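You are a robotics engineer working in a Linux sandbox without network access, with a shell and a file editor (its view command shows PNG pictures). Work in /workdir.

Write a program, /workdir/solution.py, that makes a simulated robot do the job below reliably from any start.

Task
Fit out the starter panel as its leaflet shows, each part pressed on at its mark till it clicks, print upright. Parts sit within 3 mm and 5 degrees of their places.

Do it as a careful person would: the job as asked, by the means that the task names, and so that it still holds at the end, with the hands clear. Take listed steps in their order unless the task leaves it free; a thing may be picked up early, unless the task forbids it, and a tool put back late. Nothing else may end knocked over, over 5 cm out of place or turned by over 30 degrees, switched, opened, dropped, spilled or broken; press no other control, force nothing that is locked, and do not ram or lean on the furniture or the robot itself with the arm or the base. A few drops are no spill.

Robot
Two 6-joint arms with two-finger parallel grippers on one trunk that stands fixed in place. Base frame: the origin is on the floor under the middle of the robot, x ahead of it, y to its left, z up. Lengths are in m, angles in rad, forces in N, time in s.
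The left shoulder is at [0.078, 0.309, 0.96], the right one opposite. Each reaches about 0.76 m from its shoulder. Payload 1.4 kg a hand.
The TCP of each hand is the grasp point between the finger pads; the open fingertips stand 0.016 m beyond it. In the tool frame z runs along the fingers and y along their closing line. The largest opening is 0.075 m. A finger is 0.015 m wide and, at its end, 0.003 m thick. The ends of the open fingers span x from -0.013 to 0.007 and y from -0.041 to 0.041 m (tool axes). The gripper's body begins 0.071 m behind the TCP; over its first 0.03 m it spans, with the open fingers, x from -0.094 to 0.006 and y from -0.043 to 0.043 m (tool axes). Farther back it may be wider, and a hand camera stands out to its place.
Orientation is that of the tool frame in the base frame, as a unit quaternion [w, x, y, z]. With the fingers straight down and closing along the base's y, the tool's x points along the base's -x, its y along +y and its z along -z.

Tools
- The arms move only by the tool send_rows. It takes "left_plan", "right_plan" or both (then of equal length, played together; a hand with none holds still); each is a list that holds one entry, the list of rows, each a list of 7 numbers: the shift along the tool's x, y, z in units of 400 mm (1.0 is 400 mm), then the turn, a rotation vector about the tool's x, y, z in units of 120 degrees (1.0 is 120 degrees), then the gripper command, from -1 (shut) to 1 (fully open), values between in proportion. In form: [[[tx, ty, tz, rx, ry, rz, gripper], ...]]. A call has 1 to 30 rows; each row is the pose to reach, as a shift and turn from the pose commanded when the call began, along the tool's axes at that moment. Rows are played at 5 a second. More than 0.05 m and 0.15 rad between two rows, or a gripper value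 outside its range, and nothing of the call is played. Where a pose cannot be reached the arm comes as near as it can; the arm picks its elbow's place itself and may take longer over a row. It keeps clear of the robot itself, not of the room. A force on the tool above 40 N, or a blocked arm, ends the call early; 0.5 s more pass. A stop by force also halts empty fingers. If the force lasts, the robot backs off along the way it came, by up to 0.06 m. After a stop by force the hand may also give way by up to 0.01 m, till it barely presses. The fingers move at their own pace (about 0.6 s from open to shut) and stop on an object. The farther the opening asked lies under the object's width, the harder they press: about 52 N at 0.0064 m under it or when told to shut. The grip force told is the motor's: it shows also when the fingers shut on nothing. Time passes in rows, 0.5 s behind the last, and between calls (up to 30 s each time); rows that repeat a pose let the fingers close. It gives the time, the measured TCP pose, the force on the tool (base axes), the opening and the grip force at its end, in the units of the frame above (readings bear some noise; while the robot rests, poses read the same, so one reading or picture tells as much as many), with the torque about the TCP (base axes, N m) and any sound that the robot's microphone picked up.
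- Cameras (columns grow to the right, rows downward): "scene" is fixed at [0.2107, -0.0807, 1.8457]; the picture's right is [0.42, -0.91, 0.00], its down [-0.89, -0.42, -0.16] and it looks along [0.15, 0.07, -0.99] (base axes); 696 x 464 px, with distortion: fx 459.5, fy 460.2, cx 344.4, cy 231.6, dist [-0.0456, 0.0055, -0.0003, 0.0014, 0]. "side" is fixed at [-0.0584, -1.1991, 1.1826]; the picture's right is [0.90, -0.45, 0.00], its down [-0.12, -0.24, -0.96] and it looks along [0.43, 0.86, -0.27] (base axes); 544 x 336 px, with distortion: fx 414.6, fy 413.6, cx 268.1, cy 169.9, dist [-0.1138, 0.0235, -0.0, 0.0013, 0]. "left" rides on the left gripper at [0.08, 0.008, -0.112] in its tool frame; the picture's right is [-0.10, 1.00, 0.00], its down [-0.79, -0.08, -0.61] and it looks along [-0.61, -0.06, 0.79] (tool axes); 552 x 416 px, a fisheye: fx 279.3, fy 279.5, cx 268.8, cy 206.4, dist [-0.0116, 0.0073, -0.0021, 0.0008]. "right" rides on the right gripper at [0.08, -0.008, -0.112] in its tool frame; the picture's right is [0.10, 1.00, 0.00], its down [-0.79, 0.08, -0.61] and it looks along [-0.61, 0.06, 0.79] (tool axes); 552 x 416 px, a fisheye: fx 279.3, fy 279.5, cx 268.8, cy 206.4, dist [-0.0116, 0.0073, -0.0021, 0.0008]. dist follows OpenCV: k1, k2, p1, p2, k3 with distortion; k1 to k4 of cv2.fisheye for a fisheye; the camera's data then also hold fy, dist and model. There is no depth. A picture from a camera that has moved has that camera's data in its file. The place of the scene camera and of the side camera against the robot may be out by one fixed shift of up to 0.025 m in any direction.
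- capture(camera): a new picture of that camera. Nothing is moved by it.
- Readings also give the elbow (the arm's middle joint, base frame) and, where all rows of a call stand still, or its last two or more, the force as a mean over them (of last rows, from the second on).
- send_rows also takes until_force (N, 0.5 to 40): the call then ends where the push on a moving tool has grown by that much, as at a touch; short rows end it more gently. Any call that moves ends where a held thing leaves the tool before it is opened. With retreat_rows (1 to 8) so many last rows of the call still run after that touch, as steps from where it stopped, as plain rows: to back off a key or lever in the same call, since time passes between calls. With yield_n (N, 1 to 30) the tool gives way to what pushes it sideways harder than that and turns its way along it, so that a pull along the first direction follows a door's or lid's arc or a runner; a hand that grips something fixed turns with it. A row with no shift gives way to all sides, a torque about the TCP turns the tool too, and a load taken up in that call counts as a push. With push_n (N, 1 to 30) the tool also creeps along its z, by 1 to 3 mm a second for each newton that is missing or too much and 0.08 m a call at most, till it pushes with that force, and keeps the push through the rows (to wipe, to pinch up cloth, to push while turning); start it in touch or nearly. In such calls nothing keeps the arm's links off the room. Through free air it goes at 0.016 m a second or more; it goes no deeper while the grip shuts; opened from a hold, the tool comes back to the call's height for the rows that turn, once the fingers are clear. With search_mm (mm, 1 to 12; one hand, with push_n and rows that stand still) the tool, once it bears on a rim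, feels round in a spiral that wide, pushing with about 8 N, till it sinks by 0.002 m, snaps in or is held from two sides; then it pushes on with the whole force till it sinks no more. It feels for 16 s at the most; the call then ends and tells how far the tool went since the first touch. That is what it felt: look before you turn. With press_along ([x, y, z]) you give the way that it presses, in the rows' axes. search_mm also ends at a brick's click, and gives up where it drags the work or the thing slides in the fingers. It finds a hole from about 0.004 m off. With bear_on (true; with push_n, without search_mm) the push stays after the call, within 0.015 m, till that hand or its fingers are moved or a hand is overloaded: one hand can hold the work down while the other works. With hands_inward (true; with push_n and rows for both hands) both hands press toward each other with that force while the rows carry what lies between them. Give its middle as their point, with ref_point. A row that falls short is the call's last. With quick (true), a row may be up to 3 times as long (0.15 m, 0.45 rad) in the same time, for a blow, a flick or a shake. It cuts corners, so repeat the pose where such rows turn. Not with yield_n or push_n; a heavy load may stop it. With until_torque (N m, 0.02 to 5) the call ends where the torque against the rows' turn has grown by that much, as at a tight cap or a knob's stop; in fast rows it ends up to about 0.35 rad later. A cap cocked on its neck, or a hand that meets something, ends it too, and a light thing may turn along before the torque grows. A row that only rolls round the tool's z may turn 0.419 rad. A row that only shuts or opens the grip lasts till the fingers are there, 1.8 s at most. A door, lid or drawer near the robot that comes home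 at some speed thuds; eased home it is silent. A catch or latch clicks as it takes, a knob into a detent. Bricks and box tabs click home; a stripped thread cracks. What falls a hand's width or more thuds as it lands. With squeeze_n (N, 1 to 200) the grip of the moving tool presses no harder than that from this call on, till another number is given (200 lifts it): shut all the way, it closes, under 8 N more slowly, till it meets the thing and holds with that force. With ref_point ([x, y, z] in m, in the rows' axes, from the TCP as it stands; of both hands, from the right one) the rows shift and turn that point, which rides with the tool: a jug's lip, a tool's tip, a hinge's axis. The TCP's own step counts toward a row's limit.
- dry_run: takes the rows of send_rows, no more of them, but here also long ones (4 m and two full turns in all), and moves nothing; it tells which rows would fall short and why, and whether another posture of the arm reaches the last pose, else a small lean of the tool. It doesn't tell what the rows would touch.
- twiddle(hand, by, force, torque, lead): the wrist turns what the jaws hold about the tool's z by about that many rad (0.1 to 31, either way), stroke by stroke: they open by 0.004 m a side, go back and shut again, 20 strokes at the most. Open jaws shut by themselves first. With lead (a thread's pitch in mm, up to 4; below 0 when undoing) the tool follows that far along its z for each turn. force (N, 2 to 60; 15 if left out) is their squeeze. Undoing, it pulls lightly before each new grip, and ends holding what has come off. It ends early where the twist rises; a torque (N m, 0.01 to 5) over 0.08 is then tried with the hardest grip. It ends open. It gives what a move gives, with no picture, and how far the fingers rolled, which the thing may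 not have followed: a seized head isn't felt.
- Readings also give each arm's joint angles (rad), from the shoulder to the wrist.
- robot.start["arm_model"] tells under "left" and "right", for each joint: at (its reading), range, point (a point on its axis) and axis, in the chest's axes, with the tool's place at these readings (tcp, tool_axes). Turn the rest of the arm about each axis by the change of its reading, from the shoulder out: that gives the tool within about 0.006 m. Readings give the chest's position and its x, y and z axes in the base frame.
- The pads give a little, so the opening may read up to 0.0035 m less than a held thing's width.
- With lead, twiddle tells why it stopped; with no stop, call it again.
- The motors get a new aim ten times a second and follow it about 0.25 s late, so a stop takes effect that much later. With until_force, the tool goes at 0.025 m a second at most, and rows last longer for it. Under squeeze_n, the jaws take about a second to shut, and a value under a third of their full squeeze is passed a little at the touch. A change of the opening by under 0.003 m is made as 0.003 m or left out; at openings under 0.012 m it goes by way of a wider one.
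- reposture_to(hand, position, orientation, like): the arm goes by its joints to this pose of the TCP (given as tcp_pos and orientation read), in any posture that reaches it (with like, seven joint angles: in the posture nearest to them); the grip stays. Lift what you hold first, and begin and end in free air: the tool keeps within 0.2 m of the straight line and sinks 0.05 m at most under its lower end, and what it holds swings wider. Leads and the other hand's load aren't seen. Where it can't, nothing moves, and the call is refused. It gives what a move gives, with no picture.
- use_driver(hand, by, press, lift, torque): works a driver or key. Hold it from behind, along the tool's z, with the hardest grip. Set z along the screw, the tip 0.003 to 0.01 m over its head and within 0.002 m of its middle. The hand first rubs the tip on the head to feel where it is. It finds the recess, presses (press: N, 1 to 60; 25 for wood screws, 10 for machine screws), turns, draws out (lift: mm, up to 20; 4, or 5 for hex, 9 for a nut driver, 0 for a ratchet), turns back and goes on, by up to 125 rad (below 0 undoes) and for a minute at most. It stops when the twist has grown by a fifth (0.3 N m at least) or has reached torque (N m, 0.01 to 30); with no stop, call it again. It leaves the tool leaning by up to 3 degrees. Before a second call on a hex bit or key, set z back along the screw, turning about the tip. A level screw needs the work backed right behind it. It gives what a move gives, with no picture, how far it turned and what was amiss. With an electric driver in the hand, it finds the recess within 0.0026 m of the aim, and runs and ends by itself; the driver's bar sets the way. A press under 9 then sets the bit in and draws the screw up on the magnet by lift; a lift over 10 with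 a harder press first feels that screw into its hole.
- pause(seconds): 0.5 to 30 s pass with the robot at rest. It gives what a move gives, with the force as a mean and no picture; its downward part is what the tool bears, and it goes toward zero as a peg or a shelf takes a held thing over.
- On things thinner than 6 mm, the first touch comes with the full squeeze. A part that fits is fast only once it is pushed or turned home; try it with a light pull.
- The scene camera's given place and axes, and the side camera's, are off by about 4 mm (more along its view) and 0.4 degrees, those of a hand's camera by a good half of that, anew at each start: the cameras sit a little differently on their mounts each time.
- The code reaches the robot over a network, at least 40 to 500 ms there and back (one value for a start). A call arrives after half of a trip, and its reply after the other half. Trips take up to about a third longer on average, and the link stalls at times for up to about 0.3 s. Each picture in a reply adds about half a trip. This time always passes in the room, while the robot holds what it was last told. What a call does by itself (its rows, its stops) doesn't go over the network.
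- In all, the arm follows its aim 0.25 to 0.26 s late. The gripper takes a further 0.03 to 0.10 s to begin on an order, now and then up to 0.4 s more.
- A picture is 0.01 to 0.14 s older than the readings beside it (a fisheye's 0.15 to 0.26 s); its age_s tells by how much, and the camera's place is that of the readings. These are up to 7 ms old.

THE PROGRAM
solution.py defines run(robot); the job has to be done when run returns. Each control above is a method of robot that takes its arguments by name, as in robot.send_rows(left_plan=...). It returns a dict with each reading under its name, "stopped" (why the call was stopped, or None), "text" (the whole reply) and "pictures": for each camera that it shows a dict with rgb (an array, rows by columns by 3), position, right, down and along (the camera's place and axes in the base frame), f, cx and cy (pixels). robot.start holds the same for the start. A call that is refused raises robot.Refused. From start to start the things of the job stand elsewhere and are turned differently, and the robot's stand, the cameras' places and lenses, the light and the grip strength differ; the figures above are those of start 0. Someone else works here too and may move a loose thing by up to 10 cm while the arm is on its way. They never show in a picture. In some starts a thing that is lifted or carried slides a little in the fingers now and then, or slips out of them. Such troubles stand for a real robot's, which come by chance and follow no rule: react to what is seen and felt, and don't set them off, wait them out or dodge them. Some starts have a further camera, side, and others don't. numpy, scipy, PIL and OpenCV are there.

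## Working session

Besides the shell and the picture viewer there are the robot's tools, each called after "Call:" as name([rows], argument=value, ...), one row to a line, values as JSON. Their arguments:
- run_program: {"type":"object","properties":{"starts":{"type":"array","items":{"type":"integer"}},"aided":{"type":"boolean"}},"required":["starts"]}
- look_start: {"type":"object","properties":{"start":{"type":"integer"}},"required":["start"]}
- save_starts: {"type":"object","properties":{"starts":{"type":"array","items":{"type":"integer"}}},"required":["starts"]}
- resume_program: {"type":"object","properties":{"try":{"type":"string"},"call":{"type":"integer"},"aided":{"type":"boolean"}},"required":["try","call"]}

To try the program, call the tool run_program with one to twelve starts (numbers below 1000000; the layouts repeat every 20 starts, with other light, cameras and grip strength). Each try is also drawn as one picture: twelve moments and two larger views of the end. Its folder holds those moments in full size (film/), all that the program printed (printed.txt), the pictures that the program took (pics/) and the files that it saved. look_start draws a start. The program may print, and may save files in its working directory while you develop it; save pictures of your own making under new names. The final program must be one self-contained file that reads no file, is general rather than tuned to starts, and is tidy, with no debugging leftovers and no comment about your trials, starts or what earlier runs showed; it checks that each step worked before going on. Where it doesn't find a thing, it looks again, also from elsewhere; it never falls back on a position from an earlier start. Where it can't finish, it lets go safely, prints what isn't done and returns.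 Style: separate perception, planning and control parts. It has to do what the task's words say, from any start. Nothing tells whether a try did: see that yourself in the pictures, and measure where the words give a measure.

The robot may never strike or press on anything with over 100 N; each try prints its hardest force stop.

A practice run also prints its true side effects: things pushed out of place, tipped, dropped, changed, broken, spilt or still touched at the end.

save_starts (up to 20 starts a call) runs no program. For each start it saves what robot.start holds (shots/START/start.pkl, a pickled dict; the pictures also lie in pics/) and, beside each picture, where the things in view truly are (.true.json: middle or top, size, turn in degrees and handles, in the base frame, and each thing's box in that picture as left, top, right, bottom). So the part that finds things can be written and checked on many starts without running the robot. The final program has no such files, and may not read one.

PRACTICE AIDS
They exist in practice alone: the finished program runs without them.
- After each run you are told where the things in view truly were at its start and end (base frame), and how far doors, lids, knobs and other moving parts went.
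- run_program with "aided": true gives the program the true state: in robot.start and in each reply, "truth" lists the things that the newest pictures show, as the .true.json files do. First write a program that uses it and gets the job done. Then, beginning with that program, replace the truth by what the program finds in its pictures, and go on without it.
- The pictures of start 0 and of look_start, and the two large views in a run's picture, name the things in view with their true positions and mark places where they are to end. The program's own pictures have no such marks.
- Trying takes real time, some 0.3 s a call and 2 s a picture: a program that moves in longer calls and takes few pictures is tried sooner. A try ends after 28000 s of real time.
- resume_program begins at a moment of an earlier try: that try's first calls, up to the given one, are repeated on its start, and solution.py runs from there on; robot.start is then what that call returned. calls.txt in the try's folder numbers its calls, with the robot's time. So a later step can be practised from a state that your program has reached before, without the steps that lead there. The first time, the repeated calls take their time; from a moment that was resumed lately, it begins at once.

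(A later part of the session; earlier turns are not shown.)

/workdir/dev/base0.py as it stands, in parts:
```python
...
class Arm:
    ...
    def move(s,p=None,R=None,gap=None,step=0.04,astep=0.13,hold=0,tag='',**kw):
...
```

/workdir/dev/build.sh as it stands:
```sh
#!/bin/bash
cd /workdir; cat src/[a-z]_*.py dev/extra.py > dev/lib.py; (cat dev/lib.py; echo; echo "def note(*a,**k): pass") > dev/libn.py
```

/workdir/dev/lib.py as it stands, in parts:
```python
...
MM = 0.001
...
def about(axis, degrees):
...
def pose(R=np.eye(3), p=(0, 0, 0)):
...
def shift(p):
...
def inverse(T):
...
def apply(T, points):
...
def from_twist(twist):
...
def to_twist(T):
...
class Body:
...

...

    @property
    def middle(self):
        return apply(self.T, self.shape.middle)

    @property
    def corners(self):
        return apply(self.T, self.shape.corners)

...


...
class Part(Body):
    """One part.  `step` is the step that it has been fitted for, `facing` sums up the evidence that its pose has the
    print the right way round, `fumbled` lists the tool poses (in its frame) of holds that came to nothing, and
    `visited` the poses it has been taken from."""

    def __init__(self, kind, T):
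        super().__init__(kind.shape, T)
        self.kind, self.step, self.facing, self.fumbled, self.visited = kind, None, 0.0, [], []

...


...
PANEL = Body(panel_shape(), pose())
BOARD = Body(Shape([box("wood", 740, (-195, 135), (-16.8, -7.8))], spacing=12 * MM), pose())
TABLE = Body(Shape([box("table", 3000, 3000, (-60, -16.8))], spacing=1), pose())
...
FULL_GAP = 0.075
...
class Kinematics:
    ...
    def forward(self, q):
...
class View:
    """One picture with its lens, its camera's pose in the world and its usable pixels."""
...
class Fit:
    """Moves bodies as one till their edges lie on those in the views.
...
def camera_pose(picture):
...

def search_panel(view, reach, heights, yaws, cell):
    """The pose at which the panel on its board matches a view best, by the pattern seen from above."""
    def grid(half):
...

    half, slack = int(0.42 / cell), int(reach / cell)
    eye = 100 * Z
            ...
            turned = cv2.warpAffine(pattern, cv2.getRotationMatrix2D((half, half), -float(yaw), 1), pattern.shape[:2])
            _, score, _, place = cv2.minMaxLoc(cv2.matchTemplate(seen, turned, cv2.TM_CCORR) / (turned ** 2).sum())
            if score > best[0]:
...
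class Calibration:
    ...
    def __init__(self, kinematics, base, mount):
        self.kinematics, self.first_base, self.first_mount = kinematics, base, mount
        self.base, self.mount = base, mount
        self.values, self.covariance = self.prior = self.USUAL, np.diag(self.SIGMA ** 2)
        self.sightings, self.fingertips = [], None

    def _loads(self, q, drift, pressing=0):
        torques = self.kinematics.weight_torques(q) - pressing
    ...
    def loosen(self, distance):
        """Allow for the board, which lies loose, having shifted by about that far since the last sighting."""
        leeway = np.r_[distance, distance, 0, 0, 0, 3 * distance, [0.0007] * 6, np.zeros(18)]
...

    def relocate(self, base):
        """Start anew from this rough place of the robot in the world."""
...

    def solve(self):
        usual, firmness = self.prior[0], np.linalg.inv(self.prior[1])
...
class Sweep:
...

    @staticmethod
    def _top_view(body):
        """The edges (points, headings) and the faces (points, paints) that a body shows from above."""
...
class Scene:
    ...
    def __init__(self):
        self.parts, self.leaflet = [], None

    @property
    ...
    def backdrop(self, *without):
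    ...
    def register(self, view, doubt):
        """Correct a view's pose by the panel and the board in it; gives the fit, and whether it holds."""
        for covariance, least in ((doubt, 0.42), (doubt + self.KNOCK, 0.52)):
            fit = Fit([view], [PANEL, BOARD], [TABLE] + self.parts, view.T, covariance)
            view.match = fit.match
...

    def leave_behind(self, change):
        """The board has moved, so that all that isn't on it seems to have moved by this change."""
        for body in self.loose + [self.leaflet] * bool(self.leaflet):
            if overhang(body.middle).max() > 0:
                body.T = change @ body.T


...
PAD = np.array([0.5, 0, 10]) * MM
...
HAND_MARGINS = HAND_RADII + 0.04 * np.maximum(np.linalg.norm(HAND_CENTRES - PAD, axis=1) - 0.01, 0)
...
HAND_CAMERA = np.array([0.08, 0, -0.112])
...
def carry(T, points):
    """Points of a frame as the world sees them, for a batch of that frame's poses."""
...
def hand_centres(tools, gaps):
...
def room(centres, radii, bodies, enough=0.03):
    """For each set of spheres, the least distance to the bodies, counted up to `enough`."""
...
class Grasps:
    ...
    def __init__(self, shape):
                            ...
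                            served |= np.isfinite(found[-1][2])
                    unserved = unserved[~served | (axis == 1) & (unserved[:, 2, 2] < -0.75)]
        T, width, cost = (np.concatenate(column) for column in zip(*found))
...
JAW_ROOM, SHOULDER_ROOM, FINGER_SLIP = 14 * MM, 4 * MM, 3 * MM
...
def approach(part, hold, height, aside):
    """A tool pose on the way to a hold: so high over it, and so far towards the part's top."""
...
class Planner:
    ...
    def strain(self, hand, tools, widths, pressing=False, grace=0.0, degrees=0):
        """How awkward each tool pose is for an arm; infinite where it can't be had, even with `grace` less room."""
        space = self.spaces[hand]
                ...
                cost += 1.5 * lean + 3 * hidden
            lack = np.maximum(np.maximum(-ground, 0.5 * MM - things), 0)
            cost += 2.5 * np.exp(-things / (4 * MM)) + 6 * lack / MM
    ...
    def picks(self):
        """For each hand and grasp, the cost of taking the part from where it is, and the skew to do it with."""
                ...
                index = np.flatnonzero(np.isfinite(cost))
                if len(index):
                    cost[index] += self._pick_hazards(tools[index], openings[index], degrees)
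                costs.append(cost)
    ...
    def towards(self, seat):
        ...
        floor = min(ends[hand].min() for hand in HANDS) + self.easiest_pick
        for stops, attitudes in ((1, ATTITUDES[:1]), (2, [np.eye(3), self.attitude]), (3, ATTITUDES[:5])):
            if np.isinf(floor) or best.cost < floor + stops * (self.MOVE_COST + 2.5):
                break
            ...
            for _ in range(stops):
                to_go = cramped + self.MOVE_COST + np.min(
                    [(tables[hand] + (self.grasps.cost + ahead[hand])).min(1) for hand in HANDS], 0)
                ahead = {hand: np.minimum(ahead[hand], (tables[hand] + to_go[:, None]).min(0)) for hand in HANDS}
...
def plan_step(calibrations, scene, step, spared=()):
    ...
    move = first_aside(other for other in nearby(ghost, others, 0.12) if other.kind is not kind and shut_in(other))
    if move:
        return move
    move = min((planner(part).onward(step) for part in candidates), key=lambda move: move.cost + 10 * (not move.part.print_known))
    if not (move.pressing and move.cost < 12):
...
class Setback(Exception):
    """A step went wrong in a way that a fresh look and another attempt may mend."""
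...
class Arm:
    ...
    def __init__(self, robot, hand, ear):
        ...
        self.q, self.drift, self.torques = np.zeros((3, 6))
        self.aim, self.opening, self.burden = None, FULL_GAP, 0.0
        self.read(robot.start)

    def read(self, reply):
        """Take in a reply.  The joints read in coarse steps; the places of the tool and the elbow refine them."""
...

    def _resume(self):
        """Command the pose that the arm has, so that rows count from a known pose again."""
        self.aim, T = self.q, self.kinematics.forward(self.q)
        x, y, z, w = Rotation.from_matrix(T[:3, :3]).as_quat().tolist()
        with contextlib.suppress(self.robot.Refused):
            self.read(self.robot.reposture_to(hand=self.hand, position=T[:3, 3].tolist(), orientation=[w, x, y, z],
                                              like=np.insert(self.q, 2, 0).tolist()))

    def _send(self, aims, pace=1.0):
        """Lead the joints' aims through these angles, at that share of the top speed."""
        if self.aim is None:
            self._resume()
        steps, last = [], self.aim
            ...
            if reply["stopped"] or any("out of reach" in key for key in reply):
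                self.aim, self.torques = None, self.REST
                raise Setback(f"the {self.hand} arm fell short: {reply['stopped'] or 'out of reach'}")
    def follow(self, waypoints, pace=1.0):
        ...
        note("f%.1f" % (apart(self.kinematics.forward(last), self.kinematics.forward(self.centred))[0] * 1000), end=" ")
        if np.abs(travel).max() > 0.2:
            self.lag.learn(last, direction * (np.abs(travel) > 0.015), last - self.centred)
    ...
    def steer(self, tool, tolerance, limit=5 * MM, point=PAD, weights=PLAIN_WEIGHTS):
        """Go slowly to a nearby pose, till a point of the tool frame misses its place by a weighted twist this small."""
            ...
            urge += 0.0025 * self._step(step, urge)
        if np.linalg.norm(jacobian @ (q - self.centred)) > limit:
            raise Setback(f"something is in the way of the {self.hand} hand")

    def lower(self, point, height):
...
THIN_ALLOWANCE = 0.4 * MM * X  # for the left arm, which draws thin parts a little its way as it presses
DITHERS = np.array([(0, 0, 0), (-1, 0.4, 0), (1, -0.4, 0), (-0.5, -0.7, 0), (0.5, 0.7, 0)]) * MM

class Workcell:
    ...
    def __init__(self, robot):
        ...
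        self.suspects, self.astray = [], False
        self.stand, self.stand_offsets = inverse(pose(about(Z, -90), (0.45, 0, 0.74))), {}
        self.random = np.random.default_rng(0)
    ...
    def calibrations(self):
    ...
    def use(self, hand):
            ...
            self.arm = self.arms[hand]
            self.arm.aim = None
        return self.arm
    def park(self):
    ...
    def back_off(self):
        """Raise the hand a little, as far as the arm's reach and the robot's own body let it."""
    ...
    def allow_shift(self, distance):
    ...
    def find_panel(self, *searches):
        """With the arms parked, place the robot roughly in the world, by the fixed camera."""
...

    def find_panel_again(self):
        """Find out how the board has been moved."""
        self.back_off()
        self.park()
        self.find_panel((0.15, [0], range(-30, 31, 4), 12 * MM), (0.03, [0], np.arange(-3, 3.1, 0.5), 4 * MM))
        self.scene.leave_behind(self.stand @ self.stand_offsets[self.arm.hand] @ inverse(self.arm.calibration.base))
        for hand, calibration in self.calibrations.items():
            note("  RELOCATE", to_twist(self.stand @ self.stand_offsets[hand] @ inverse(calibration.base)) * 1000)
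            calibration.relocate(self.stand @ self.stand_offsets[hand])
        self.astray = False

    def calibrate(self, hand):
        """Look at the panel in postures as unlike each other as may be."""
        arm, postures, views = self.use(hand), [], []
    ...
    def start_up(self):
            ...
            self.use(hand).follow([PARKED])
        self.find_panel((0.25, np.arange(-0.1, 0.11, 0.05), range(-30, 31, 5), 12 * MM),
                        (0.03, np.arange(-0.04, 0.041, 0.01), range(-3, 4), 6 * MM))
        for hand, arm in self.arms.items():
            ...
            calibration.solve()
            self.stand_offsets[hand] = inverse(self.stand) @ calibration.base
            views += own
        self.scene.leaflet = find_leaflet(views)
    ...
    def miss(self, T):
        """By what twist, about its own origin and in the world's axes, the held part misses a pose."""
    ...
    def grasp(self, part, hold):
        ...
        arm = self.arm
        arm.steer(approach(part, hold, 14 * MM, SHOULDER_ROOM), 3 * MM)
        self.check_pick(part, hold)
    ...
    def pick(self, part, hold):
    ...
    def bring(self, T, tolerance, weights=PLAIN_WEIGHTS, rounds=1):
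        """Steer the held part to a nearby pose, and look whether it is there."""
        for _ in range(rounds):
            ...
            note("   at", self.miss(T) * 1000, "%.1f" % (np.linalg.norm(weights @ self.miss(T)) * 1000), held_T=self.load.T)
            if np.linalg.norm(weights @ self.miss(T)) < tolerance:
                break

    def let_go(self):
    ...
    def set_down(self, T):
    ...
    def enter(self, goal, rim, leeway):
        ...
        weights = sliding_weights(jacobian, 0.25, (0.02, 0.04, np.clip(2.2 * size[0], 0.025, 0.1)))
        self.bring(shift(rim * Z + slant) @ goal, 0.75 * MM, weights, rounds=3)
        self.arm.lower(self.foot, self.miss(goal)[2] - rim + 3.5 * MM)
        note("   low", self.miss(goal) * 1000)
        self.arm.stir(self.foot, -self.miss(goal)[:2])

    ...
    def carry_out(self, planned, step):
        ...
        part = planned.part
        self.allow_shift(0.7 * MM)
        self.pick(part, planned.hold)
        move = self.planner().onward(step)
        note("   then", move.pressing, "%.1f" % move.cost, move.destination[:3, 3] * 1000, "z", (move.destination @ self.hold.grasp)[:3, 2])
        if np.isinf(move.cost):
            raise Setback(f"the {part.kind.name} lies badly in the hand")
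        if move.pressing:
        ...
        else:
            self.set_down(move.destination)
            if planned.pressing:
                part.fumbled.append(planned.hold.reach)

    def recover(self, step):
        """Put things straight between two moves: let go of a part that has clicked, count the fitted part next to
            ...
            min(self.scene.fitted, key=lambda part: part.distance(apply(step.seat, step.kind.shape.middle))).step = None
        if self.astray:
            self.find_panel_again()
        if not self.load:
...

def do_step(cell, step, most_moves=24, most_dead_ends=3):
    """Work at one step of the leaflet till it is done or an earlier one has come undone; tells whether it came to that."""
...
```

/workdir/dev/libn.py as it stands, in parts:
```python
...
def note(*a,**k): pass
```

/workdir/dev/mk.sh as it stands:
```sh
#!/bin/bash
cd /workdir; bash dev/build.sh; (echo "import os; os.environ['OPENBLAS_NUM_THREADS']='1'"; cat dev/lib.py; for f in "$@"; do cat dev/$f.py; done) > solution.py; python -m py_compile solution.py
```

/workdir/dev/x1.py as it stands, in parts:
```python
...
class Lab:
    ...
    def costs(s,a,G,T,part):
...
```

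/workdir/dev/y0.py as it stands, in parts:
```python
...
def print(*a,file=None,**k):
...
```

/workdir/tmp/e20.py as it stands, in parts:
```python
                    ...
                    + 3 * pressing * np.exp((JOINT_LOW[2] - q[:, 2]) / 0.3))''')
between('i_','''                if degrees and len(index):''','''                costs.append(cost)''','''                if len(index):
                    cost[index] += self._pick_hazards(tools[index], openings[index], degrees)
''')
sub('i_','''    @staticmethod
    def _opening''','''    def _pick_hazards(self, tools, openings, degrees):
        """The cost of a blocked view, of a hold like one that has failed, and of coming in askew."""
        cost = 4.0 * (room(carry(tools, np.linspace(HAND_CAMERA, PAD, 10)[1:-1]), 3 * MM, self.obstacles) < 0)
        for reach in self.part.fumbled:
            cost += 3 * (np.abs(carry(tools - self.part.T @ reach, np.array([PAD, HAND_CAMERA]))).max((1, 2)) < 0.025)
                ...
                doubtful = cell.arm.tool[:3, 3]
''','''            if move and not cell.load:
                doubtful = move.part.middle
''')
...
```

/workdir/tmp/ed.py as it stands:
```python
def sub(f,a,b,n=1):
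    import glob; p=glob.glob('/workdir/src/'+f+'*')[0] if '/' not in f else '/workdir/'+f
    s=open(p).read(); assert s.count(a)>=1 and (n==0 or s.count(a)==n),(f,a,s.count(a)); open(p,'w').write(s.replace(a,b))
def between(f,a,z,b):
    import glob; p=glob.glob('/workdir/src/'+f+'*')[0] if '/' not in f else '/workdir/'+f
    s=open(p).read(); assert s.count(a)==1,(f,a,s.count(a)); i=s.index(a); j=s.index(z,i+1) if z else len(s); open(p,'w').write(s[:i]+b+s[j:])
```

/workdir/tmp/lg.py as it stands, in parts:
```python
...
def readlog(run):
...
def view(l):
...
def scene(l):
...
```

```bash
cd /workdir/tmp && cat sv.py | head -20; python - <<'E'
from ed import *
sub('h_','(unserved[:, 2, 2] < -0.75)','(unserved[:, 2, 2] < -0.65)')
E
cd .. && bash dev/mk.sh y0 && cd tmp && python v4.py 025_start136 1,2; python u4.py 025_start136 1 "(4.3,0,56.6)" | tail -12
```

```text
import os; os.environ['OPENBLAS_NUM_THREADS']='1'
import sys,pickle,time; sys.path[:0]=['/workdir/dev','/workdir/tmp']
from libn import *
from data import mont
np.set_printoptions(suppress=True,linewidth=200,precision=2)
NAMES={'wide breaker':WIDE_BREAKER,'narrow breaker':NARROW_BREAKER,'blue timer':TIMER,'relay socket':SOCKET,'end stop':END_STOP,'rail contactor':CONTACTOR,'overload relay':OVERLOAD,'grey terminal':GREY_TERMINAL,'blue terminal':BLUE_TERMINAL,'green terminal':GREEN_TERMINAL,'orange relay':RELAY,'black contact block':CONTACT_BLOCK}
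def load(run):
    L=pickle.load(open(f'/workdir/runs/{run}/log.pkl','rb')); V=[]
    for l in L:
        if l['kind']=='cap' and 'T' in l:
            v=View(l['rep']['pictures'][l['cam']],l['T'] if l['match']>.42 else l['T0']); v.block_hand(l['tool'] if l['match']>.42 else l['T0']@inverse(l['T'])@l['tool'],l['prev'][l['cam']+'_finger_gap']); v.l=l
            if l['match']>.42 or l['tag']!='cal': V.append(v)
    tr=L[0]['rep']['truth']; c=[t for t in tr if t['name']=='rail contactor'][0]['centre']
    W=pose(about(Z,-90),(c[0]+.055,c[1]-.185,.733))
    return V,[(NAMES[t['name']],apply(inverse(W),t['centre']),t) for t in tr],L
def overlay(v,bodies,others=(),crop=None,scale=2):
    o=Outline(v,bodies,others); uv=v.project(o.points)
    if crop is None:
        c=v.project(bodies[0].middle).astype(int); crop=(c[0]-70,c[1]-70,140,140)
    x,y,w,h=crop
1 -0.08 l inf r 13.9 z [-0.71  0.   -0.71] pad [ 4  0 63] q [ 0.85  0.9  -0.9 ]
1 -0.04 l inf r 13.9 z [-0.71  0.   -0.71] pad [ 4  0 63] q [ 0.85  0.9  -0.94]
1 0 l inf r 4.6 z [-0.5   0.   -0.87] pad [ 4  0 63] q [0.88 1.11 2.  ]
1 0.04 l inf r 4.3 z [-0.5   0.   -0.87] pad [ 4  0 63] q [0.88 1.11 1.96]
2 -0.08 l inf r 13.6 z [-0.71  0.   -0.71] pad [ 4  0 63] q [ 0.9   0.88 -0.94]
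2 -0.04 l inf r 4.0 z [-0.38  0.   -0.92] pad [ 4  0 63] q [0.78 1.23 2.02]
2 0 l inf r 3.8 z [-0.38  0.   -0.92] pad [ 4  0 63] q [0.78 1.23 1.98]
2 0.04 l inf r 3.8 z [-0.38  0.   -0.92] pad [ 4  0 63] q [0.78 1.23 1.94]
  z 0.50 y -1 [0.3  1.22 0.81 0.93 1.07 1.92] up 0.72 cost inf room 2.7 leaf 30 edge -0.5 slip -1.0
  z 0.61 y 1 [ 0.4   1.27  0.58  0.99  0.97 -1.08] up 0.23 cost inf room 6.9 leaf 30 edge -0.5 slip -1.0
  z 0.71 y 1 [ 0.36  1.18  0.8   0.81  0.84 -1.08] up 0.67 cost inf room 6.7 leaf 30 edge -0.5 slip -1.0
right [ -8.77  -4.18  -8.45  86.75 -32.04 -65.53] [ 303.02 -414.65  219.11]
  z -0.71 y -1 [ 0.44  1.14  0.86  0.65  0.9  -0.92] up 0.73 cost 14.0 room 8.0 leaf 30 edge 3.1 slip 1.5
  z -0.61 y -1 [ 0.47  1.24  0.61  0.86  1.02 -0.93] up 0.24 cost inf room 7.5 leaf 30 edge 1.5 slip -0.3
  z -0.79 y 1 [0.31 1.17 1.16 0.35 0.73 2.12] up 1.15 cost inf room 5.1 leaf 30 edge 4.4 slip 3.9
  z -0.71 y 1 [0.33 1.16 1.09 0.5  0.86 2.09] up 1.06 cost inf room 9.4 leaf 30 edge 4.3 slip 3.8
  z -0.61 y 1 [0.35 1.15 1.   0.64 0.98 2.07] up 0.95 cost inf room 9.4 leaf 30 edge 4.3 slip 3.8
  z -0.50 y 1 [0.38 1.17 0.88 0.78 1.11 2.07] up 0.79 cost inf room 9.5 leaf 30 edge 4.5 slip 4.0
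  z -0.38 y 1 [0.41 1.23 0.71 0.95 1.23 2.08] up 0.55 cost inf room 9.4 leaf 30 edge 4.8 slip 4.3
  z -0.26 y 1 [0.45 1.38 0.35 1.21 1.36 2.1 ] up 0.24 cost inf room 9.1 leaf 30 edge 5.3 slip 4.8
```

```bash
cd /workdir/tmp && cat > v5.py <<'E'
from u5 import *
runs=[r for r in sorted(os.listdir('../runs')) if r[:3] in sys.argv[1].split(',') and int(r[9:])%20!=8]
A=[a for r in runs for a in get(r)]
f=lambda t:'%.1f,%.1f'%(t['d'][0],t['d'][2]+.3)
n=0
for a in A:
    if a['hand']=='R' and a['z'][0]<-.25 and a['k']==0 and a['tr'] and a['step']<14:
        T=a['tr']; pr=[t for t in T if np.any(t['tq']) and t['nudge']]; pre=[t for t in T if not np.any(t['tq']) and (not pr or t['n']<pr[0]['n'])]
        n+=1
        if n%int(sys.argv[2])==0: print(a['run'][9:],a['step'],'%.1f'%a['z'][0],' '.join(map(f,pre)),'|',' '.join(f(t)+'*'*bool(t['heard']) for t in pr))
E
python v5.py 022 2
```

```text
61 11 -0.3 0.3,10.0 0.3,7.0 0.3,7.0 0.3,7.0 | 1.3,4.0 1.3,0.0*
62 3 -0.3 0.3,10.0 0.3,10.0 0.3,7.0 0.3,7.0 0.3,7.0 | 0.3,4.0 0.3,-0.0*
62 10 -0.4 -0.1,10.0 -0.1,7.0 -0.1,7.0 -0.1,7.0 | 5.9,0.0
62 13 -0.3 -0.6,10.9 -0.6,7.9 -0.6,7.9 -0.6,7.9 | 0.4,4.9 1.4,-0.1*
64 5 -0.5 1.3,10.9 2.3,5.9 0.3,6.9 0.3,6.9 | 1.3,3.9 1.3,-0.1*
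64 13 -0.7 1.4,10.9 1.4,6.9 1.4,7.9 1.4,7.9 | 4.4,-0.1 4.4,-0.1 4.4,-0.1 4.4,-0.1
66 4 -0.6 2.2,8.1 3.2,5.1 0.2,7.1 1.2,6.1 | 7.2,0.1 7.2,0.1 7.2,0.1 7.2,0.1
69 0 -0.4 0.8,10.2 0.8,8.2 1.8,8.2 1.8,7.2 | 3.8,0.2 3.8,0.2 3.8,0.2 3.8,0.2
69 12 -0.7 -0.3,12.0 0.7,7.0 0.7,7.0 0.7,7.0 | 0.7,3.0 0.7,0.0*
70 0 -0.4 -0.2,11.2 -0.2,7.2 -0.2,7.2 -0.2,7.2 | -0.2,3.2 -0.2,0.2*
70 8 -0.4 0.1,11.0 0.1,7.0 0.1,7.0 0.1,7.0 | 0.1,4.0 0.1,0.0*
70 11 -0.5 -0.7,9.0 -0.7,7.0 -0.7,7.0 -0.7,7.0 -0.7,7.0 | -0.7,4.0 -0.7,0.0*
72 4 -0.4 -0.8,10.1 0.2,5.1 -0.8,6.1 -0.8,5.1 | 0.2,1.1 0.2,0.1*
72 13 -0.7 0.4,10.9 1.4,6.9 1.4,6.9 1.4,6.9 | 1.4,2.9 2.4,-0.1 2.4,-0.1 2.4,-0.1
76 2 -0.6 0.8,11.2 1.8,3.2 1.8,3.2 0.8,3.2 | 0.8,0.2*
76 4 -0.3 0.2,9.1 0.2,5.1 0.2,5.1 0.2,5.1 | -0.8,1.1 -0.8,1.1 -0.8,0.1*
76 12 -0.4 -2.3,11.0 -1.3,8.0 -1.3,7.0 -1.3,7.0 | -0.3,4.0 0.7,0.0*
83 5 -0.4 1.3,10.9 1.3,10.9 2.3,5.9 0.3,5.9 0.3,5.9 | 1.3,0.9*
85 4 -0.4 0.2,10.1 0.2,5.1 0.2,5.1 1.2,4.1 | 5.2,0.1 5.2,0.1 5.2,0.1 5.2,0.1
```

```bash
cd /workdir/tmp && cat > v6.py <<'E'
from u5 import *
runs=[r for r in sorted(os.listdir('../runs')) if r[:3] in sys.argv[1].split(',') and int(r[9:])%20!=8]
A=[a for r in runs for a in get(r)]
f=lambda t:'%.0f,%.0f,%.0f'%(t['d'][0],t['d'][1],t['d'][2]+.3)
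for a in A:
    if a['k']>0 and a['tr'] and a['step']<14 and not (a['run']=='025_start120' and a['n']>900):
        T=a['tr']; pr=[t for t in T if np.any(t['tq']) and t['nudge']]; pre=[t for t in T if not np.any(t['tq']) and (not pr or t['n']<pr[0]['n'])]
        print(a['run'][9:],a['step'],a['hand'],a['k'],'z%.1f'%a['z'][0],'b',a.get('bias'),f(pre[0]),f(pre[-1]),'|',' '.join(f(t)+'*'*bool(t['heard']) for t in pr),'t',T[-1]['tilt'])
E
python v6.py 022,025
```

```text
61 13 R 1 z-0.7 b -4.0 0,2,10 0,-0,8 | 3,-0,-0 3,-0,-0 3,-0,-0 3,-0,-0 t 1
61 13 R 2 z-0.7 b -4.0 1,1,12 1,-1,9 | 4,-0,-0 4,-0,-0 4,-0,-0 4,-0,-0 t 0
61 13 R 3 z-0.7 b -4.0 0,2,12 0,-0,9 | 3,-0,1 3,-0,-0 3,-0,-0 3,-0,-0 t 1
61 13 R 4 z-0.7 b -4.0 1,2,11 1,3,9 | 3,-0,1 3,-0,-0 3,-0,-0 3,-0,-0 t 0
62 9 R 1 z-0.5 b None -1,2,9 -1,-0,8 | 1,-0,5 -1,-0,2 -1,-0,0* t 0
62 10 R 1 z-0.4 b None -0,1,9 -0,-0,7 | -0,-0,5 -1,-0,1* t 0
64 13 R 1 z-0.7 b None 0,3,10 0,1,8 | 0,1,4 0,1,1* t 1
66 4 R 1 z-0.6 b -4.0 1,1,10 1,1,9 | 3,-3,7 3,-3,7 4,-3,7 4,-3,7 t 0
66 4 R 2 z-0.6 b -4.0 3,-0,9 4,-0,5 | 4,-0,0 4,-0,0 4,-0,0 4,-0,0 t 0
66 4 R 3 z-0.6 b -4.0 1,1,11 1,-1,7 | 1,-2,7 1,-2,7 1,-2,7 1,-2,7 t 0
66 4 R 4 z-0.6 b -4.0 3,2,10 1,2,7 | 3,-0,0 3,-0,0 3,-0,0 3,-0,0 t 0
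66 4 R 1 z-0.6 b -4.0 1,1,8 1,-0,4 | 4,-0,0 4,-0,0 4,-0,0 4,-0,0 t 1
66 4 R 2 z-0.6 b -4.0 3,1,10 1,-2,7 | 1,-3,7 0,-3,7 0,-3,7 t 0
66 4 R 3 z-0.6 b None 2,-0,8 0,-2,7 | -1,-0,1 -1,-0,0* t 0
66 5 R 1 z-0.5 b -4.0 -1,-0,9 -1,2,9 | 2,-0,1 2,-0,1 2,-0,1 2,-0,1 t 3
66 5 R 2 z-0.5 b -4.0 -1,1,12 -2,1,10 | -1,-3,8 -1,-3,8 -1,-3,8 t 2
66 5 R 3 z-0.5 b None -2,-1,9 -2,-0,8 | -2,-0,2 -2,-0,-0* t 1
69 0 R 1 z-0.4 b None 1,-0,7 -0,-0,7 | -0,-0,5 -0,-0,2 -0,-0,0* t 1
69 4 R 1 z-0.2 b None -2,2,10 -2,1,6 | -1,-0,1 -1,-0,1 0,-0,0* t 0
69 13 R 1 z-0.4 b None 0,2,12 0,2,9 | 0,-0,6 0,-0,1* t 2
72 5 R 1 z-0.4 b None -1,2,10 -1,-0,7 | -1,-0,4 -1,-0,-0* t 1
72 13 R 1 z-0.7 b None -1,2,10 -1,-0,7 | -1,-0,2 -1,-0,-0* t 0
76 1 R 1 z-0.9 b None 2,-0,6 2,-0,6 | 2,-0,5 2,-0,2 2,-0,0* t 0
76 3 R 1 z-0.4 b None 0,1,9 0,-0,7 | 0,-0,5 0,-0,-0* t 1
76 13 R 1 z-0.7 b None 0,3,11 0,-0,8 | 0,-0,3 0,-0,-0* t 0
83 4 L 1 z-0.0 b None -2,2,11 -2,2,8 | 0,-0,1 -1,-0,1 0,-0,0* t 0
85 4 R 1 z-0.4 b None -1,1,10 -2,-1,6 | -1,-0,1 0,-0,0* t 0
85 11 L 1 z-0.0 b None -1,1,12 -1,-0,7 | -1,-0,4 -1,-0,0* t 1
120 0 R 1 z-0.5 b None -0,2,10 -0,2,8 | -0,-0,3 -0,-0,3 -0,1,0* t 1
120 1 R 1 z-0.6 b None -1,2,10 -1,4,9 | -1,-0,2 -1,1,0* t 1
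120 2 R 1 z-0.4 b None -2,3,10 -1,1,7 | -1,1,1* t 2
120 3 R 1 z-0.3 b 0.0 -1,4,13 -1,5,12 | 3,2,1 3,2,1 3,1,1 4,1,1 t 2
120 3 R 2 z-0.3 b None -1,4,8 0,3,7 | -1,2,3 -2,2,1* t 3
136 1 R 1 z-0.9 b -4.0 3,2,8 3,1,7 | 3,-1,0 3,-1,0 3,-0,0 3,-0,0 t 0
136 1 R 2 z-0.9 b None 2,-0,9 2,-0,6 | 2,-1,4 2,-1,3 2,-1,0* t 1
136 2 R 1 z-0.9 b -4.0 1,1,9 1,-0,8 | 3,-1,0 3,-1,0 3,-1,0 3,-0,0 t 0
136 2 R 2 z-0.9 b None 3,-0,6 2,-0,6 | 2,-1,5 2,-1,4 1,-0,0* t 2
136 4 R 1 z-0.3 b None -1,-0,10 0,-0,4 | -1,-0,1 -1,-0,0* t 0
136 5 R 1 z-0.4 b None -2,2,12 -2,-0,7 | -2,-0,4 -2,-0,-0* t 0
```

```bash
cd /workdir/tmp && python - <<'E'
from ed import *
# 1: commanded pose
sub('k_','''        self.aim, self.opening, self.burden = None, FULL_GAP, 0.0
        self.read(robot.start)
''','''        self.read(robot.start)
        self.aim, self.adrift, self.opening, self.burden = self.q, True, FULL_GAP, 0.0
''')
between('k_','    def _resume(self):','    def _send(','''    def _resume(self):
        """Command the pose that the arm has, so that rows count from a known pose again.  Close to the robot's own
        body this is refused, and the arm stays adrift till a later move."""
        q, T = self.q, self.kinematics.forward(self.q)
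        x, y, z, w = Rotation.from_matrix(T[:3, :3]).as_quat().tolist()
        with contextlib.suppress(self.robot.Refused):
            self.read(self.robot.reposture_to(hand=self.hand, position=T[:3, 3].tolist(), orientation=[w, x, y, z],
                                              like=np.insert(q, 2, 0).tolist()))
            self.aim, self.adrift = q, False
        note(*["  ADRIFT"] * self.adrift)

''')
sub('k_','''        if self.aim is None:
            self._resume()''','''        if self.adrift:
            self._resume()''')
sub('k_','self.aim, self.torques = None, self.REST','self.aim, self.adrift, self.torques = self.q, True, self.REST')
sub('k_','''> limit:
            raise''','''> limit:
            self.adrift = True
            raise''')
sub('k_','if np.abs(travel).max() > 0.2:','if np.abs(travel).max() > 0.2 and not self.adrift:')
sub('l_','self.arm.aim = None','self.arm.adrift = True')
# 2: planner
sub('c_','''print the right way round, `fumbled` lists the tool poses (in its frame) of holds that came to nothing, and
    `visited` the poses it has been taken from."""''','''print the right way round, `tried` lists the tool poses at which it was to be taken or pressed so far, and
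    `visited` the poses it has been taken from."""''')
sub('c_','self.fumbled','self.tried')
sub('i_','''        """How awkward each tool pose is for an arm; infinite where it can't be had, even with `grace` less room."""''',
'''        """How awkward each tool pose is for an arm; infinite where it can't be had.  A hold that is already chosen
        gets a `grace` of room, and isn't blamed for being like one that came to nothing."""''')
sub('i_','''            lack = np.maximum(np.maximum(-ground''','''            for tried in [] if grace else self.part.tried:
                cost += 3 * (np.abs(carry(tools[index] - tried, np.array([PAD, HAND_CAMERA]))).max((1, 2)) < 0.025)
            lack = np.maximum(np.maximum(-ground''')
between('i_','''                if len(index):
                    cost[index] += self._pick_hazards''','    @staticmethod\n    def _opening','''                if degrees and len(index):
                    clear = room(hand_centres(tools[index], openings[index]), HAND_MARGINS, [self.part], 5 * MM)
                    cost[index] += np.where(clear > 1.5 * MM, 1.5 + 0.1 * degrees + 2 * np.exp(-clear / (2 * MM)), np.inf)
                costs.append(cost)
            picks[hand] = np.min(costs, 0), np.argmin(costs, 0)
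        return picks

''')
sub('i_','''        for stops, attitudes in ((1''','''        detour = self.MOVE_COST + max(len(self.part.visited) - 3, 0)
        for stops, attitudes in ((1''')
sub('i_','stops * (self.MOVE_COST + 2.5)','stops * (detour + 2.5)')
sub('i_','''                to_go = cramped + self.MOVE_COST + np.min(
                    [(tables''','''                to_go = cramped + detour + np.min([(tables''')
sub('l_','''        self.allow_shift(0.7 * MM)
        self.pick(part, planned.hold)
''','''        self.allow_shift(0.7 * MM)
        part.tried.append(part.T @ planned.hold.reach)
        self.pick(part, planned.hold)
''')
sub('l_','''        if np.isinf(move.cost):
            raise Setback(f"the {part.kind.name} lies badly in the hand")''','''        if planned.pressing:
            part.tried.append(planned.destination @ planned.hold.grasp)
        if np.isinf(move.cost):
            raise Setback(f"the {part.kind.name} lies badly in the hand")''')
sub('l_','''            self.set_down(move.destination)
            if planned.pressing:
                part.fumbled.append(planned.hold.reach)
''','''            self.set_down(move.destination)
''')
sub('l_','''            if move:
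                move.part.fumbled.append(move.hold.reach)
                doubtful = None if cell.load else move.part.middle''','''            if move and not cell.load:
                doubtful = move.part.middle''')
sub('l_','most_moves=24','most_moves=30')
# 4
sub('l_','''0.75 * MM, weights, rounds=3)
''','''0.75 * MM, weights, rounds=3)
        if np.linalg.norm(weights @ self.miss(shift(rim * Z + slant) @ goal)) > 3.5 * MM:
            raise Setback(f"the {self.load.kind.name} can't be lined up with its seat")
''')
sub('l_','''        self.bring(shift(rim * Z + slant) @ goal, 0.75 * MM, weights, rounds=3)
        if np.linalg.norm(weights @ self.miss(shift(rim * Z + slant) @ goal)) > 3.5 * MM:''','''        if self.bring(shift(rim * Z + slant) @ goal, 0.75 * MM, weights, rounds=3) > 3.5 * MM:''')
sub('l_','''"""Steer the held part to a nearby pose, and look whether it is there."""''','''"""Steer the held part to a nearby pose, and look by how much it misses that."""''')
sub('l_','''            if np.linalg.norm(weights @ self.miss(T)) < tolerance:
                break
''','''            miss = np.linalg.norm(weights @ self.miss(T))
            if miss < tolerance:
                break
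        return miss
''')
sub('l_','(-0.5, -0.7, 0), (0.5, 0.7, 0)]','(-0.5, -0.7, 0)]')
sub('l_','arm.steer(approach(part, hold, 14 * MM, SHOULDER_ROOM), 3 * MM)','arm.steer(approach(part, hold, 14 * MM, SHOULDER_ROOM), 3 * MM, 8 * MM)')
E
grep -n "fumbled" ../src/*; sed -n 330,400p ../runs/025_start120/out.txt | cut -c1-230 | grep -n -i "SETBACK\|RELOC\|STEP"
```

```text
16:f2.6 3.1 1.8     #945 m0.31 e0.0  SETBACK the panel isn't where it was
17:f1.4 f1.0   RELOCATE [-4.4  3.4 -1.3 -4.6  2.3 17.6]
18:  RELOCATE [-5.2  3.  -1.1 -6.4 -1.9 16.1]
23:STEP 7 overload relay right press cost 5.7 at [275.1 -21.   29. ] up [0. 0. 1.] z [ 0.1  0.  -1. ] pad [12.9  0.  58.9] y [ 0. -1. -0.] # 966 cpu 84 min 37
32:f12.0 14.3 15.2   SETBACK something is in the way of the right hand
36:STEP 7 overload relay right press cost 6.7 at [257.6 -22.3  28.4] up [-0. -0.  1.] z [ 0.  -0.1 -1. ] pad [17.9  0.  65.5] y [ 0. -1.  0.] # 997 cpu 86 min 38
38:  SETBACK the grey terminal near the overload relay isn't where it was
54:STEP 7 overload relay right press cost 7.3 at [257.6 -22.7  28.8] up [0. 0. 1.] z [-0.1  0.4 -0.9] pad [ 0.   0.  58.9] y [ 0. -1. -0.] # 1054 cpu 118 min 40
```

```bash
cd /workdir/tmp && grep -n "overhang\|def apart" -A3 ../src/*.py | head -60; grep -n "def verify" -A28 ../src/g_finding.py; cat ../dev/z1.py ../dev/z2.py | head -70
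```

```text
../src/g_finding.py:38:def overhang(points):
../src/g_finding.py-39-    """How far points lie beyond the board's edges, along x and along y."""
../src/g_finding.py-40-    return (np.abs(points - BOARD.middle) - BOARD.shape.size / 2)[..., :2]
../src/g_finding.py-41-
--
../src/g_finding.py:45:    return np.interp(overhang(points).max(-1), (-0.005, 0.045), (BOARD_Z, TABLE_Z))
../src/g_finding.py-46-
../src/g_finding.py-47-
../src/g_finding.py-48-class Sweep:
--
../src/g_finding.py:227:    beyond = overhang(part.middle)
../src/g_finding.py-228-    outward = np.eye(3)[beyond.argmax()] * np.sign(part.middle - BOARD.middle)
../src/g_finding.py-229-    on_board, on_table = stood(np.eye(3), BOARD_Z), stood(np.eye(3), TABLE_Z)
../src/g_finding.py-230-    found = [(on_board, True)] * int(beyond.max() < 7 * MM) + [(on_table, True)] * int(from_board(on_table) > -3 * MM)
--
../src/g_scene.py:113:            if overhang(body.middle).max() > 0:
../src/g_scene.py-114-                body.T = change @ body.T
241:def verify(views, part, others, doubt=1.0, by_paint=0.3):
242-    """Fit a part that is about right to its best views; gives how well (0 to 1) they bear it out."""
243-    views, others, results = best_views(views, part, 4), nearby(part, others), []
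244-    for T, level in [(part.T, True)] if part.step else rests(part, others):
245-        body = Body(part.shape, T)
246-        height, tilt = (0.5 * MM, 0.012) if level else (2.5 * MM, 0.08)
247-        for scale in (doubt, 0.4):
248-            fit = Fit(views, [body], others, shift(body.middle), np.array([2 * MM * scale] * 2 + [height, tilt, tilt, 0.07 * scale]))
249-            body.T, height, tilt = fit.G @ body.T, 0.4 * height, 0.4 * tilt
250-            if fit.match < 0.3:
251-                break
252-        afloat = max(abs(overlap(body, others)) - 2.5 * MM, 0) * (not part.step)
253-        merit = fit.match * paint_match(views, body, others) ** by_paint * np.exp(-afloat / (10 * MM))
254-        results.append((merit - 0.03 * (not level), body.T))
255-    merit, part.T = max(results, key=lambda result: result[0])
256-    return merit
257-
258-
259-def find_parts(views, kinds, known, low, high, least, attitudes, lifts=(0.0,)):
260-    """Search a stretch of the table for one part of each listed kind, beside the bodies already known."""
261-    sweep = Sweep(views, low, high, [body for body in known if body not in (BOARD, TABLE)], 0.085 + max(lifts))
262-    trials = []
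263-    for kind in dict.fromkeys(kinds):
264-        count = 2 * kinds.count(kind) + 2 + 30 // len(kinds)
265-        candidates = [candidate for attitude in attitudes(kind) for lift in lifts
266-                      for candidate in sweep.candidates(kind.shape, attitude, min(count, 16), lift)]
267-        for _, T in sorted(candidates, key=lambda candidate: -candidate[0])[:count + len(candidates) // 12]:
268-            part = Part(kind, T)
269-            trials.append((verify(views, part, known), part))
CAP_MIN=55; ONLY=[3,4,5,7,8,9,10,11,12,13,15]
def HOOK(cell,i):
    if i==WHEN:
        cell.astray=True; cell.stand=pose(about(Z,RNG.uniform(-15,15)),(*RNG.uniform(-.07,.07,2),0))@cell.stand
WHEN=RNG.integers(2,16)
```

```bash
cd /workdir/tmp && python - <<'E'
from ed import *
sub('f_','''def search_panel(view, reach, heights, yaws, cell):
    """The pose at which the panel on its board matches a view best, by the pattern seen from above."""''','''def search_panel(view, extent, reach, heights, yaws, cell):
    """The pose at which the panel, with what lies within `extent` of its middle, matches a view from above best."""''')
sub('f_','int(0.42 / cell)','int(extent / cell)')
sub('g_s','''        self.parts, self.leaflet = [], None
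''','''        self.parts, self.leaflet, self.landmarks = [], None, [PANEL, BOARD]
''')
sub('g_s','''by the panel and the board in it; gives the fit, and whether it holds."""
''','''by the landmarks in it; gives the fit, and whether it holds."""
        others = [body for body in self.backdrop() if body not in self.landmarks]
''')
sub('g_s','Fit([view], [PANEL, BOARD], [TABLE] + self.parts, view.T, covariance)','Fit([view], self.landmarks, others, view.T, covariance)')
between('g_s','    def leave_behind',None,'''    def leave_behind(self, change):
        """The panel has slid on its board, so that all else seems to have moved by this change."""
        self.landmarks = [PANEL]
        for body in self.loose + [self.leaflet] * bool(self.leaflet):
            body.T = change @ body.T
''')
between('l_','    def find_panel_again','    def calibrate','''    def find_panel_again(self):
        """Find out how the panel has slid on its board."""
        before = self.stand
        self.back_off()
        self.park()
        self.find_panel((0.14, 0.12, [0], range(-30, 31, 3), 6 * MM), (0.14, 0.02, [0], np.arange(-3, 3.1, 0.3), 2 * MM))
        self.scene.leave_behind(self.stand @ inverse(before))
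        for hand, calibration in self.calibrations.items():
            note("  RELOCATE", to_twist(self.stand @ inverse(before)) * 1000, calibration.slide * 1000)
            calibration.relocate(self.stand @ inverse(before))
        self.astray = False

''')
sub('l_','''        self.find_panel((0.25, np.arange(-0.1, 0.11, 0.05), range(-30, 31, 5), 12 * MM),
                        (0.03, np''','''        self.find_panel((0.42, 0.25, np.arange(-0.1, 0.11, 0.05), range(-30, 31, 5), 12 * MM),
                        (0.42, 0.03, np''')
sub('l_','''            self.stand_offsets[hand] = inverse(self.stand) @ calibration.base
''','''            calibration.home = calibration.base
''')
sub('l_','self.stand, self.stand_offsets = inverse(pose(about(Z, -90), (0.45, 0, 0.74))), {}','self.stand = inverse(pose(about(Z, -90), (0.45, 0, 0.74)))')
sub('l_','''        if self.astray:
''','''        if self.astray or self.arm.calibration.slide > 13 * MM:
''')
sub('f_','''        self.base, self.mount = base, mount
''','''        self.home, self.base, self.mount = base, base, mount
''')
sub('f_','''    def _loads(self''','''    @property
    def slide(self):
        """How far the panel's corners seem to have slid since the robot's place was known to be `home`."""
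        return np.linalg.norm((apply(self.base @ inverse(self.home), PANEL.corners) - PANEL.corners)[:, :2], axis=1).max()

    def _loads(self''')
sub('f_','Allow for the board, which lies loose,','Allow for the panel, which lies loose,')
between('f_','    def relocate','    def solve','''    def relocate(self, change):
        """Start anew, with the robot's place in the world changed roughly like this."""
        self.home = self.base = change @ self.home
        self.first_base = inverse(from_twist(self.values[:6])) @ self.base
        self.loosen(6 * MM)

''')
E
cd .. && bash dev/mk.sh y0 && cd tmp && cat > v7.py <<'E'
from lg import *
import glob,json
# panel-only search versus the full one, on the start-up scene pictures and later ones
for r in sorted(os.listdir('../runs')):
    if r[:3] not in ('025','016') and r not in ('022_start61','022_start62','022_start64','022_start66','022_start67','022_start69'): continue
    L=readlog(r); P=[l for l in L if l.get('cam')=='scene']; stand=inverse(pose(about(Z,-90),(0.45,0,0.74)))
    for k,l in enumerate(P):
        p=dict(l['rep']['pictures']); p['rgb']=cv2.imdecode(p['rgb'],1)
        def go(stand,*S):
            for s in S: stand=inverse(search_panel(View(p,stand@camera_pose(p)),*s))@stand
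            return stand
        if k==0: stand=go(stand,(0.42,0.25,np.arange(-0.1,0.11,0.05),range(-30,31,5),12*MM),(0.42,0.03,np.arange(-0.04,0.041,0.01),range(-3,4),6*MM))
        t=time.time(); s2=go(pose(about(Z,11),(.05,-.04,0))@stand,(0.14,0.12,[0],range(-30,31,3),6*MM),(0.14,0.02,[0],np.arange(-3,3.1,0.3),2*MM))
        print(r,l['n'],to_twist(s2@inverse(stand))[[0,1,5]]*1000,'%.1fs'%(time.time()-t))
E
python v7.py
```

```text
016_start54 5 [-1.5   0.77 -6.98] 0.1s
016_start54 164 [ -1.47   2.8  -27.93] 0.1s
016_start55 5 [ 2.28 -0.37 19.2 ] 0.1s
016_start55 640 [ 2.28 -0.37 19.2 ] 0.1s
016_start56 5 [ 1.15 -2.32 -6.98] 0.1s
016_start56 765 [  2.35  -2.48 -27.93] 0.1s
016_start57 5 [-0.85 -2.34 -6.98] 0.1s
016_start57 1225 [-0.85 -2.34 -6.98] 0.1s
016_start58 5 [-1.53  2.77 -6.98] 0.1s
016_start58 518 [ 0.36  1.54 -6.98] 0.1s
016_start59 5 [-1.6   2.63 19.2 ] 0.1s
016_start59 561 [-1.6   2.63 19.2 ] 0.1s
016_start60 5 [-1.46 -1.26 13.96] 0.1s
016_start60 479 [-1.46 -1.26 13.96] 0.1s
016_start63 5 [ 2.39 -0.38 13.96] 0.1s
016_start63 1084 [ 2.38 -0.42 -1.75] 0.1s
016_start65 5 [ 0.4  2.6 19.2] 0.1s
016_start65 847 [-1.6   2.63 19.2 ] 0.1s
016_start68 5 [ 2.35  3.63 19.2 ] 0.1s
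016_start68 623 [ 2.32  3.58 -1.75] 0.1s
016_start71 5 [ 0.28 -0.34 19.2 ] 0.1s
016_start71 620 [-1.72 -0.31 19.2 ] 0.1s
016_start73 5 [-0.69 -2.25 19.2 ] 0.1s
016_start73 926 [-0.69 -2.25 19.2 ] 0.1s
022_start61 5 [-1.6   2.63 19.2 ] 0.1s
022_start62 5 [-1.5   0.77 -6.98] 0.1s
022_start64 5 [ 0.25 -2.34 19.2 ] 0.1s
022_start66 5 [ 0.28 -0.34 19.2 ] 0.1s
022_start67 5 [-1.66 -1.37 19.2 ] 0.1s
022_start69 5 [-2.63 -3.28 19.2 ] 0.1s
025_start120 5 [-1.63  0.63 19.2 ] 0.1s
025_start120 948 [-11.3    6.15 -27.93] 0.1s
025_start136 5 [  2.39   1.52 -27.93] 0.1s
```

```bash
cd /workdir/tmp && python - <<'E'
from ed import *
sub('f_','/ (turned ** 2).sum())','/ np.linalg.norm(turned))')
E
cd .. && bash dev/mk.sh y0 && cd tmp && sed -i "s/'%.1fs'%(time.time()-t))/[to_twist([x for x in L if 'cal' in x and x['parts']][0]['cal'][h][1]@inverse(stand))[[0,1,2,5]].round(3)*1000 for h in HANDS])/" v7.py && python v7.py
```

```text
016_start54 5 [-1.56  2.65  3.49] [array([-5., 20., 16.,  3.]), array([-11.,  12.,  18.,  11.])]
016_start54 164 [-1.53  2.77 -6.98] [array([-5., 20., 16.,  3.]), array([-11.,  12.,  18.,  11.])]
016_start55 5 [ 2.38 -0.43 -6.98] [array([ 12., -13.,  19., -11.]), array([  9., -15.,  20.,  -7.])]
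016_start55 640 [ 2.38 -0.43 -6.98] [array([ 12., -13.,  19., -11.]), array([  9., -15.,  20.,  -7.])]
016_start56 5 [ 1.15 -2.32 -6.98] [array([-8.,  6., 11.,  3.]), array([-7., 18.,  1.,  5.])]
016_start56 765 [ 2.4  -2.43 -6.98] [array([-8.,  6., 11.,  3.]), array([-7., 18.,  1.,  5.])]
016_start57 5 [-0.85 -2.34 -6.98] [array([ 14., -13.,  17., -12.]), array([ 13., -38.,  18., -11.])]
016_start57 1225 [-0.85 -2.34 -6.98] [array([ 14., -13.,  17., -12.]), array([ 13., -38.,  18., -11.])]
016_start58 5 [0.44 2.59 3.49] [array([-13.,  -9.,  28.,  -3.]), array([-17.,   6.,  30.,   8.])]
016_start58 518 [ 0.35  1.55 -1.75] [array([-13.,  -9.,  28.,  -3.]), array([-17.,   6.,  30.,   8.])]
016_start59 5 [-1.6   2.63 19.2 ] [array([ 3., 10., 26.,  8.]), array([-1., 15., 28., 13.])]
016_start59 561 [-1.6   2.63 19.2 ] [array([ 3., 10., 26.,  8.]), array([-1., 15., 28., 13.])]
016_start60 5 [-1.67 -1.36  8.73] [array([-12.,  14.,  28.,   7.]), array([-18.,  15.,  29.,  16.])]
016_start60 479 [-1.66 -1.37 19.2 ] [array([-12.,  14.,  28.,   7.]), array([-18.,  15.,  29.,  16.])]
016_start63 5 [ 2.38 -0.43 -6.98] [array([ 1., 15., 15., -4.]), array([ 1., -7., 17., -7.])]
016_start63 1084 [ 2.38 -0.43 -6.98] [array([ 1., 15., 15., -4.]), array([ 1., -7., 17., -7.])]
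016_start65 5 [ 0.4  2.6 19.2] [array([-2., 24., 17., 11.]), array([-2., 22., 19., 14.])]
016_start65 847 [-1.6   2.63 19.2 ] [array([-2., 24., 17., 11.]), array([-2., 22., 19., 14.])]
016_start68 5 [ 2.35  3.63 19.2 ] [array([ 3., -7., 20., 13.]), array([ 1., 10., 19., 12.])]
016_start68 623 [2.38 3.6  8.73] [array([ 3., -7., 20., 13.]), array([ 1., 10., 19., 12.])]
016_start71 5 [ 0.38 -0.45 -1.75] [array([  6.,   9.,  15., -13.]), array([ 0.,  4., 19., -2.])]
016_start71 620 [-1.62 -0.48 -6.98] [array([  6.,   9.,  15., -13.]), array([ 0.,  4., 19., -2.])]
016_start73 5 [-0.85 -2.34 -6.98] [array([-5., -1., 19., -2.]), array([ 1., 16., 19., -8.])]
016_start73 926 [-0.85 -2.34 -6.98] [array([-5., -1., 19., -2.]), array([ 1., 16., 19., -8.])]
022_start61 5 [-1.6   2.63 19.2 ] [array([ 7., 18., 10.,  7.]), array([10.,  4.,  8., 13.])]
022_start62 5 [-1.62  0.65  3.49] [array([ 5., 19., 29.,  4.]), array([-1., 12., 27., 10.])]
022_start64 5 [-0.85 -2.34 -6.98] [array([-7., 16.,  7., -7.]), array([-2., 15., 11., -8.])]
022_start66 5 [ 0.38 -0.46 -6.98] [array([ 1.,  6., 17., -5.]), array([ 5., 10., 18., -9.])]
022_start67 5 [-1.66 -1.37 19.2 ] [array([-1.,  4., 18., 12.]), array([ 6., 21., 14., 10.])]
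022_start69 5 [ 3.15 -2.3  -6.98] [array([ 2.,  6.,  3., -5.]), array([-3., -1.,  7., -4.])]
025_start120 5 [-1.51  0.76 -1.75] [array([-2.,  8., 39., -9.]), array([-7.,  8., 41., -0.])]
025_start120 948 [-11.2    6.33 -43.63] [array([-2.,  8., 39., -9.]), array([-7.,  8., 41., -0.])]
025_start136 5 [ 2.38 -0.43 -6.98] [array([-2., -0., 21.,  6.]), array([-1., 12., 12.,  4.])]
```

```bash
cd /workdir/tmp && cat > v8.py <<'E'
from lg import *
import importlib.util
sp=importlib.util.spec_from_file_location('old','/workdir/old/final_023.py'); O=importlib.util.module_from_spec(sp); sp.loader.exec_module(O)
def first(r):
    with open(f'/workdir/runs/{r}/log00.pkl','rb') as f:
        while True:
            l=pickle.load(f)
            if l.get('cam')=='scene': return l
for r in sorted(os.listdir('../runs')):
    if r[:3] not in ('025','016','022','020'): continue
    l=first(r); p=dict(l['rep']['pictures']); p['rgb']=cv2.imdecode(p['rgb'],1)
    a=b=inverse(pose(about(Z,-90),(0.45,0,0.74)))
    for s in (0.42,0.25,np.arange(-0.1,0.11,0.05),range(-30,31,5),12*MM),(0.42,0.03,np.arange(-0.04,0.041,0.01),range(-3,4),6*MM):
        a=inverse(search_panel(View(p,a@camera_pose(p)),*s))@a; b=inverse(O.search_panel(View(p,b@camera_pose(p)),*s[1:]))@b
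    d=to_twist(a@inverse(b))*1000
    if np.abs(d).max()>.1: print(r,d)
E
python v8.py
```

```text
016_start54 [  0.     0.     0.     0.     0.   -17.45]
016_start55 [-0.    0.    0.    0.    0.   17.45]
016_start56 [  0.     0.     0.     0.     0.   -17.45]
016_start58 [  0.     0.     0.     0.     0.   -17.45]
016_start63 [-0.    0.    0.    0.    0.   17.45]
016_start71 [ 0.    0.    0.    0.    0.   17.45]
016_start73 [ 0.    0.    0.    0.    0.   17.45]Traceback (most recent call last):
  File "/workdir/tmp/v8.py", line 11, in <module>
    l=first(r); p=dict(l['rep']['pictures']); p['rgb']=cv2.imdecode(p['rgb'],1)
  File "/workdir/tmp/v8.py", line 5, in first
    with open(f'/workdir/runs/{r}/log00.pkl','rb') as f:
         ~~~~^^^^^^^^^^^^^^^^^^^^^^^^^^^^^^^^^^^^^
FileNotFoundError: [Errno 2] No such file or directory: '/workdir/runs/020_start68/log00.pkl'
```

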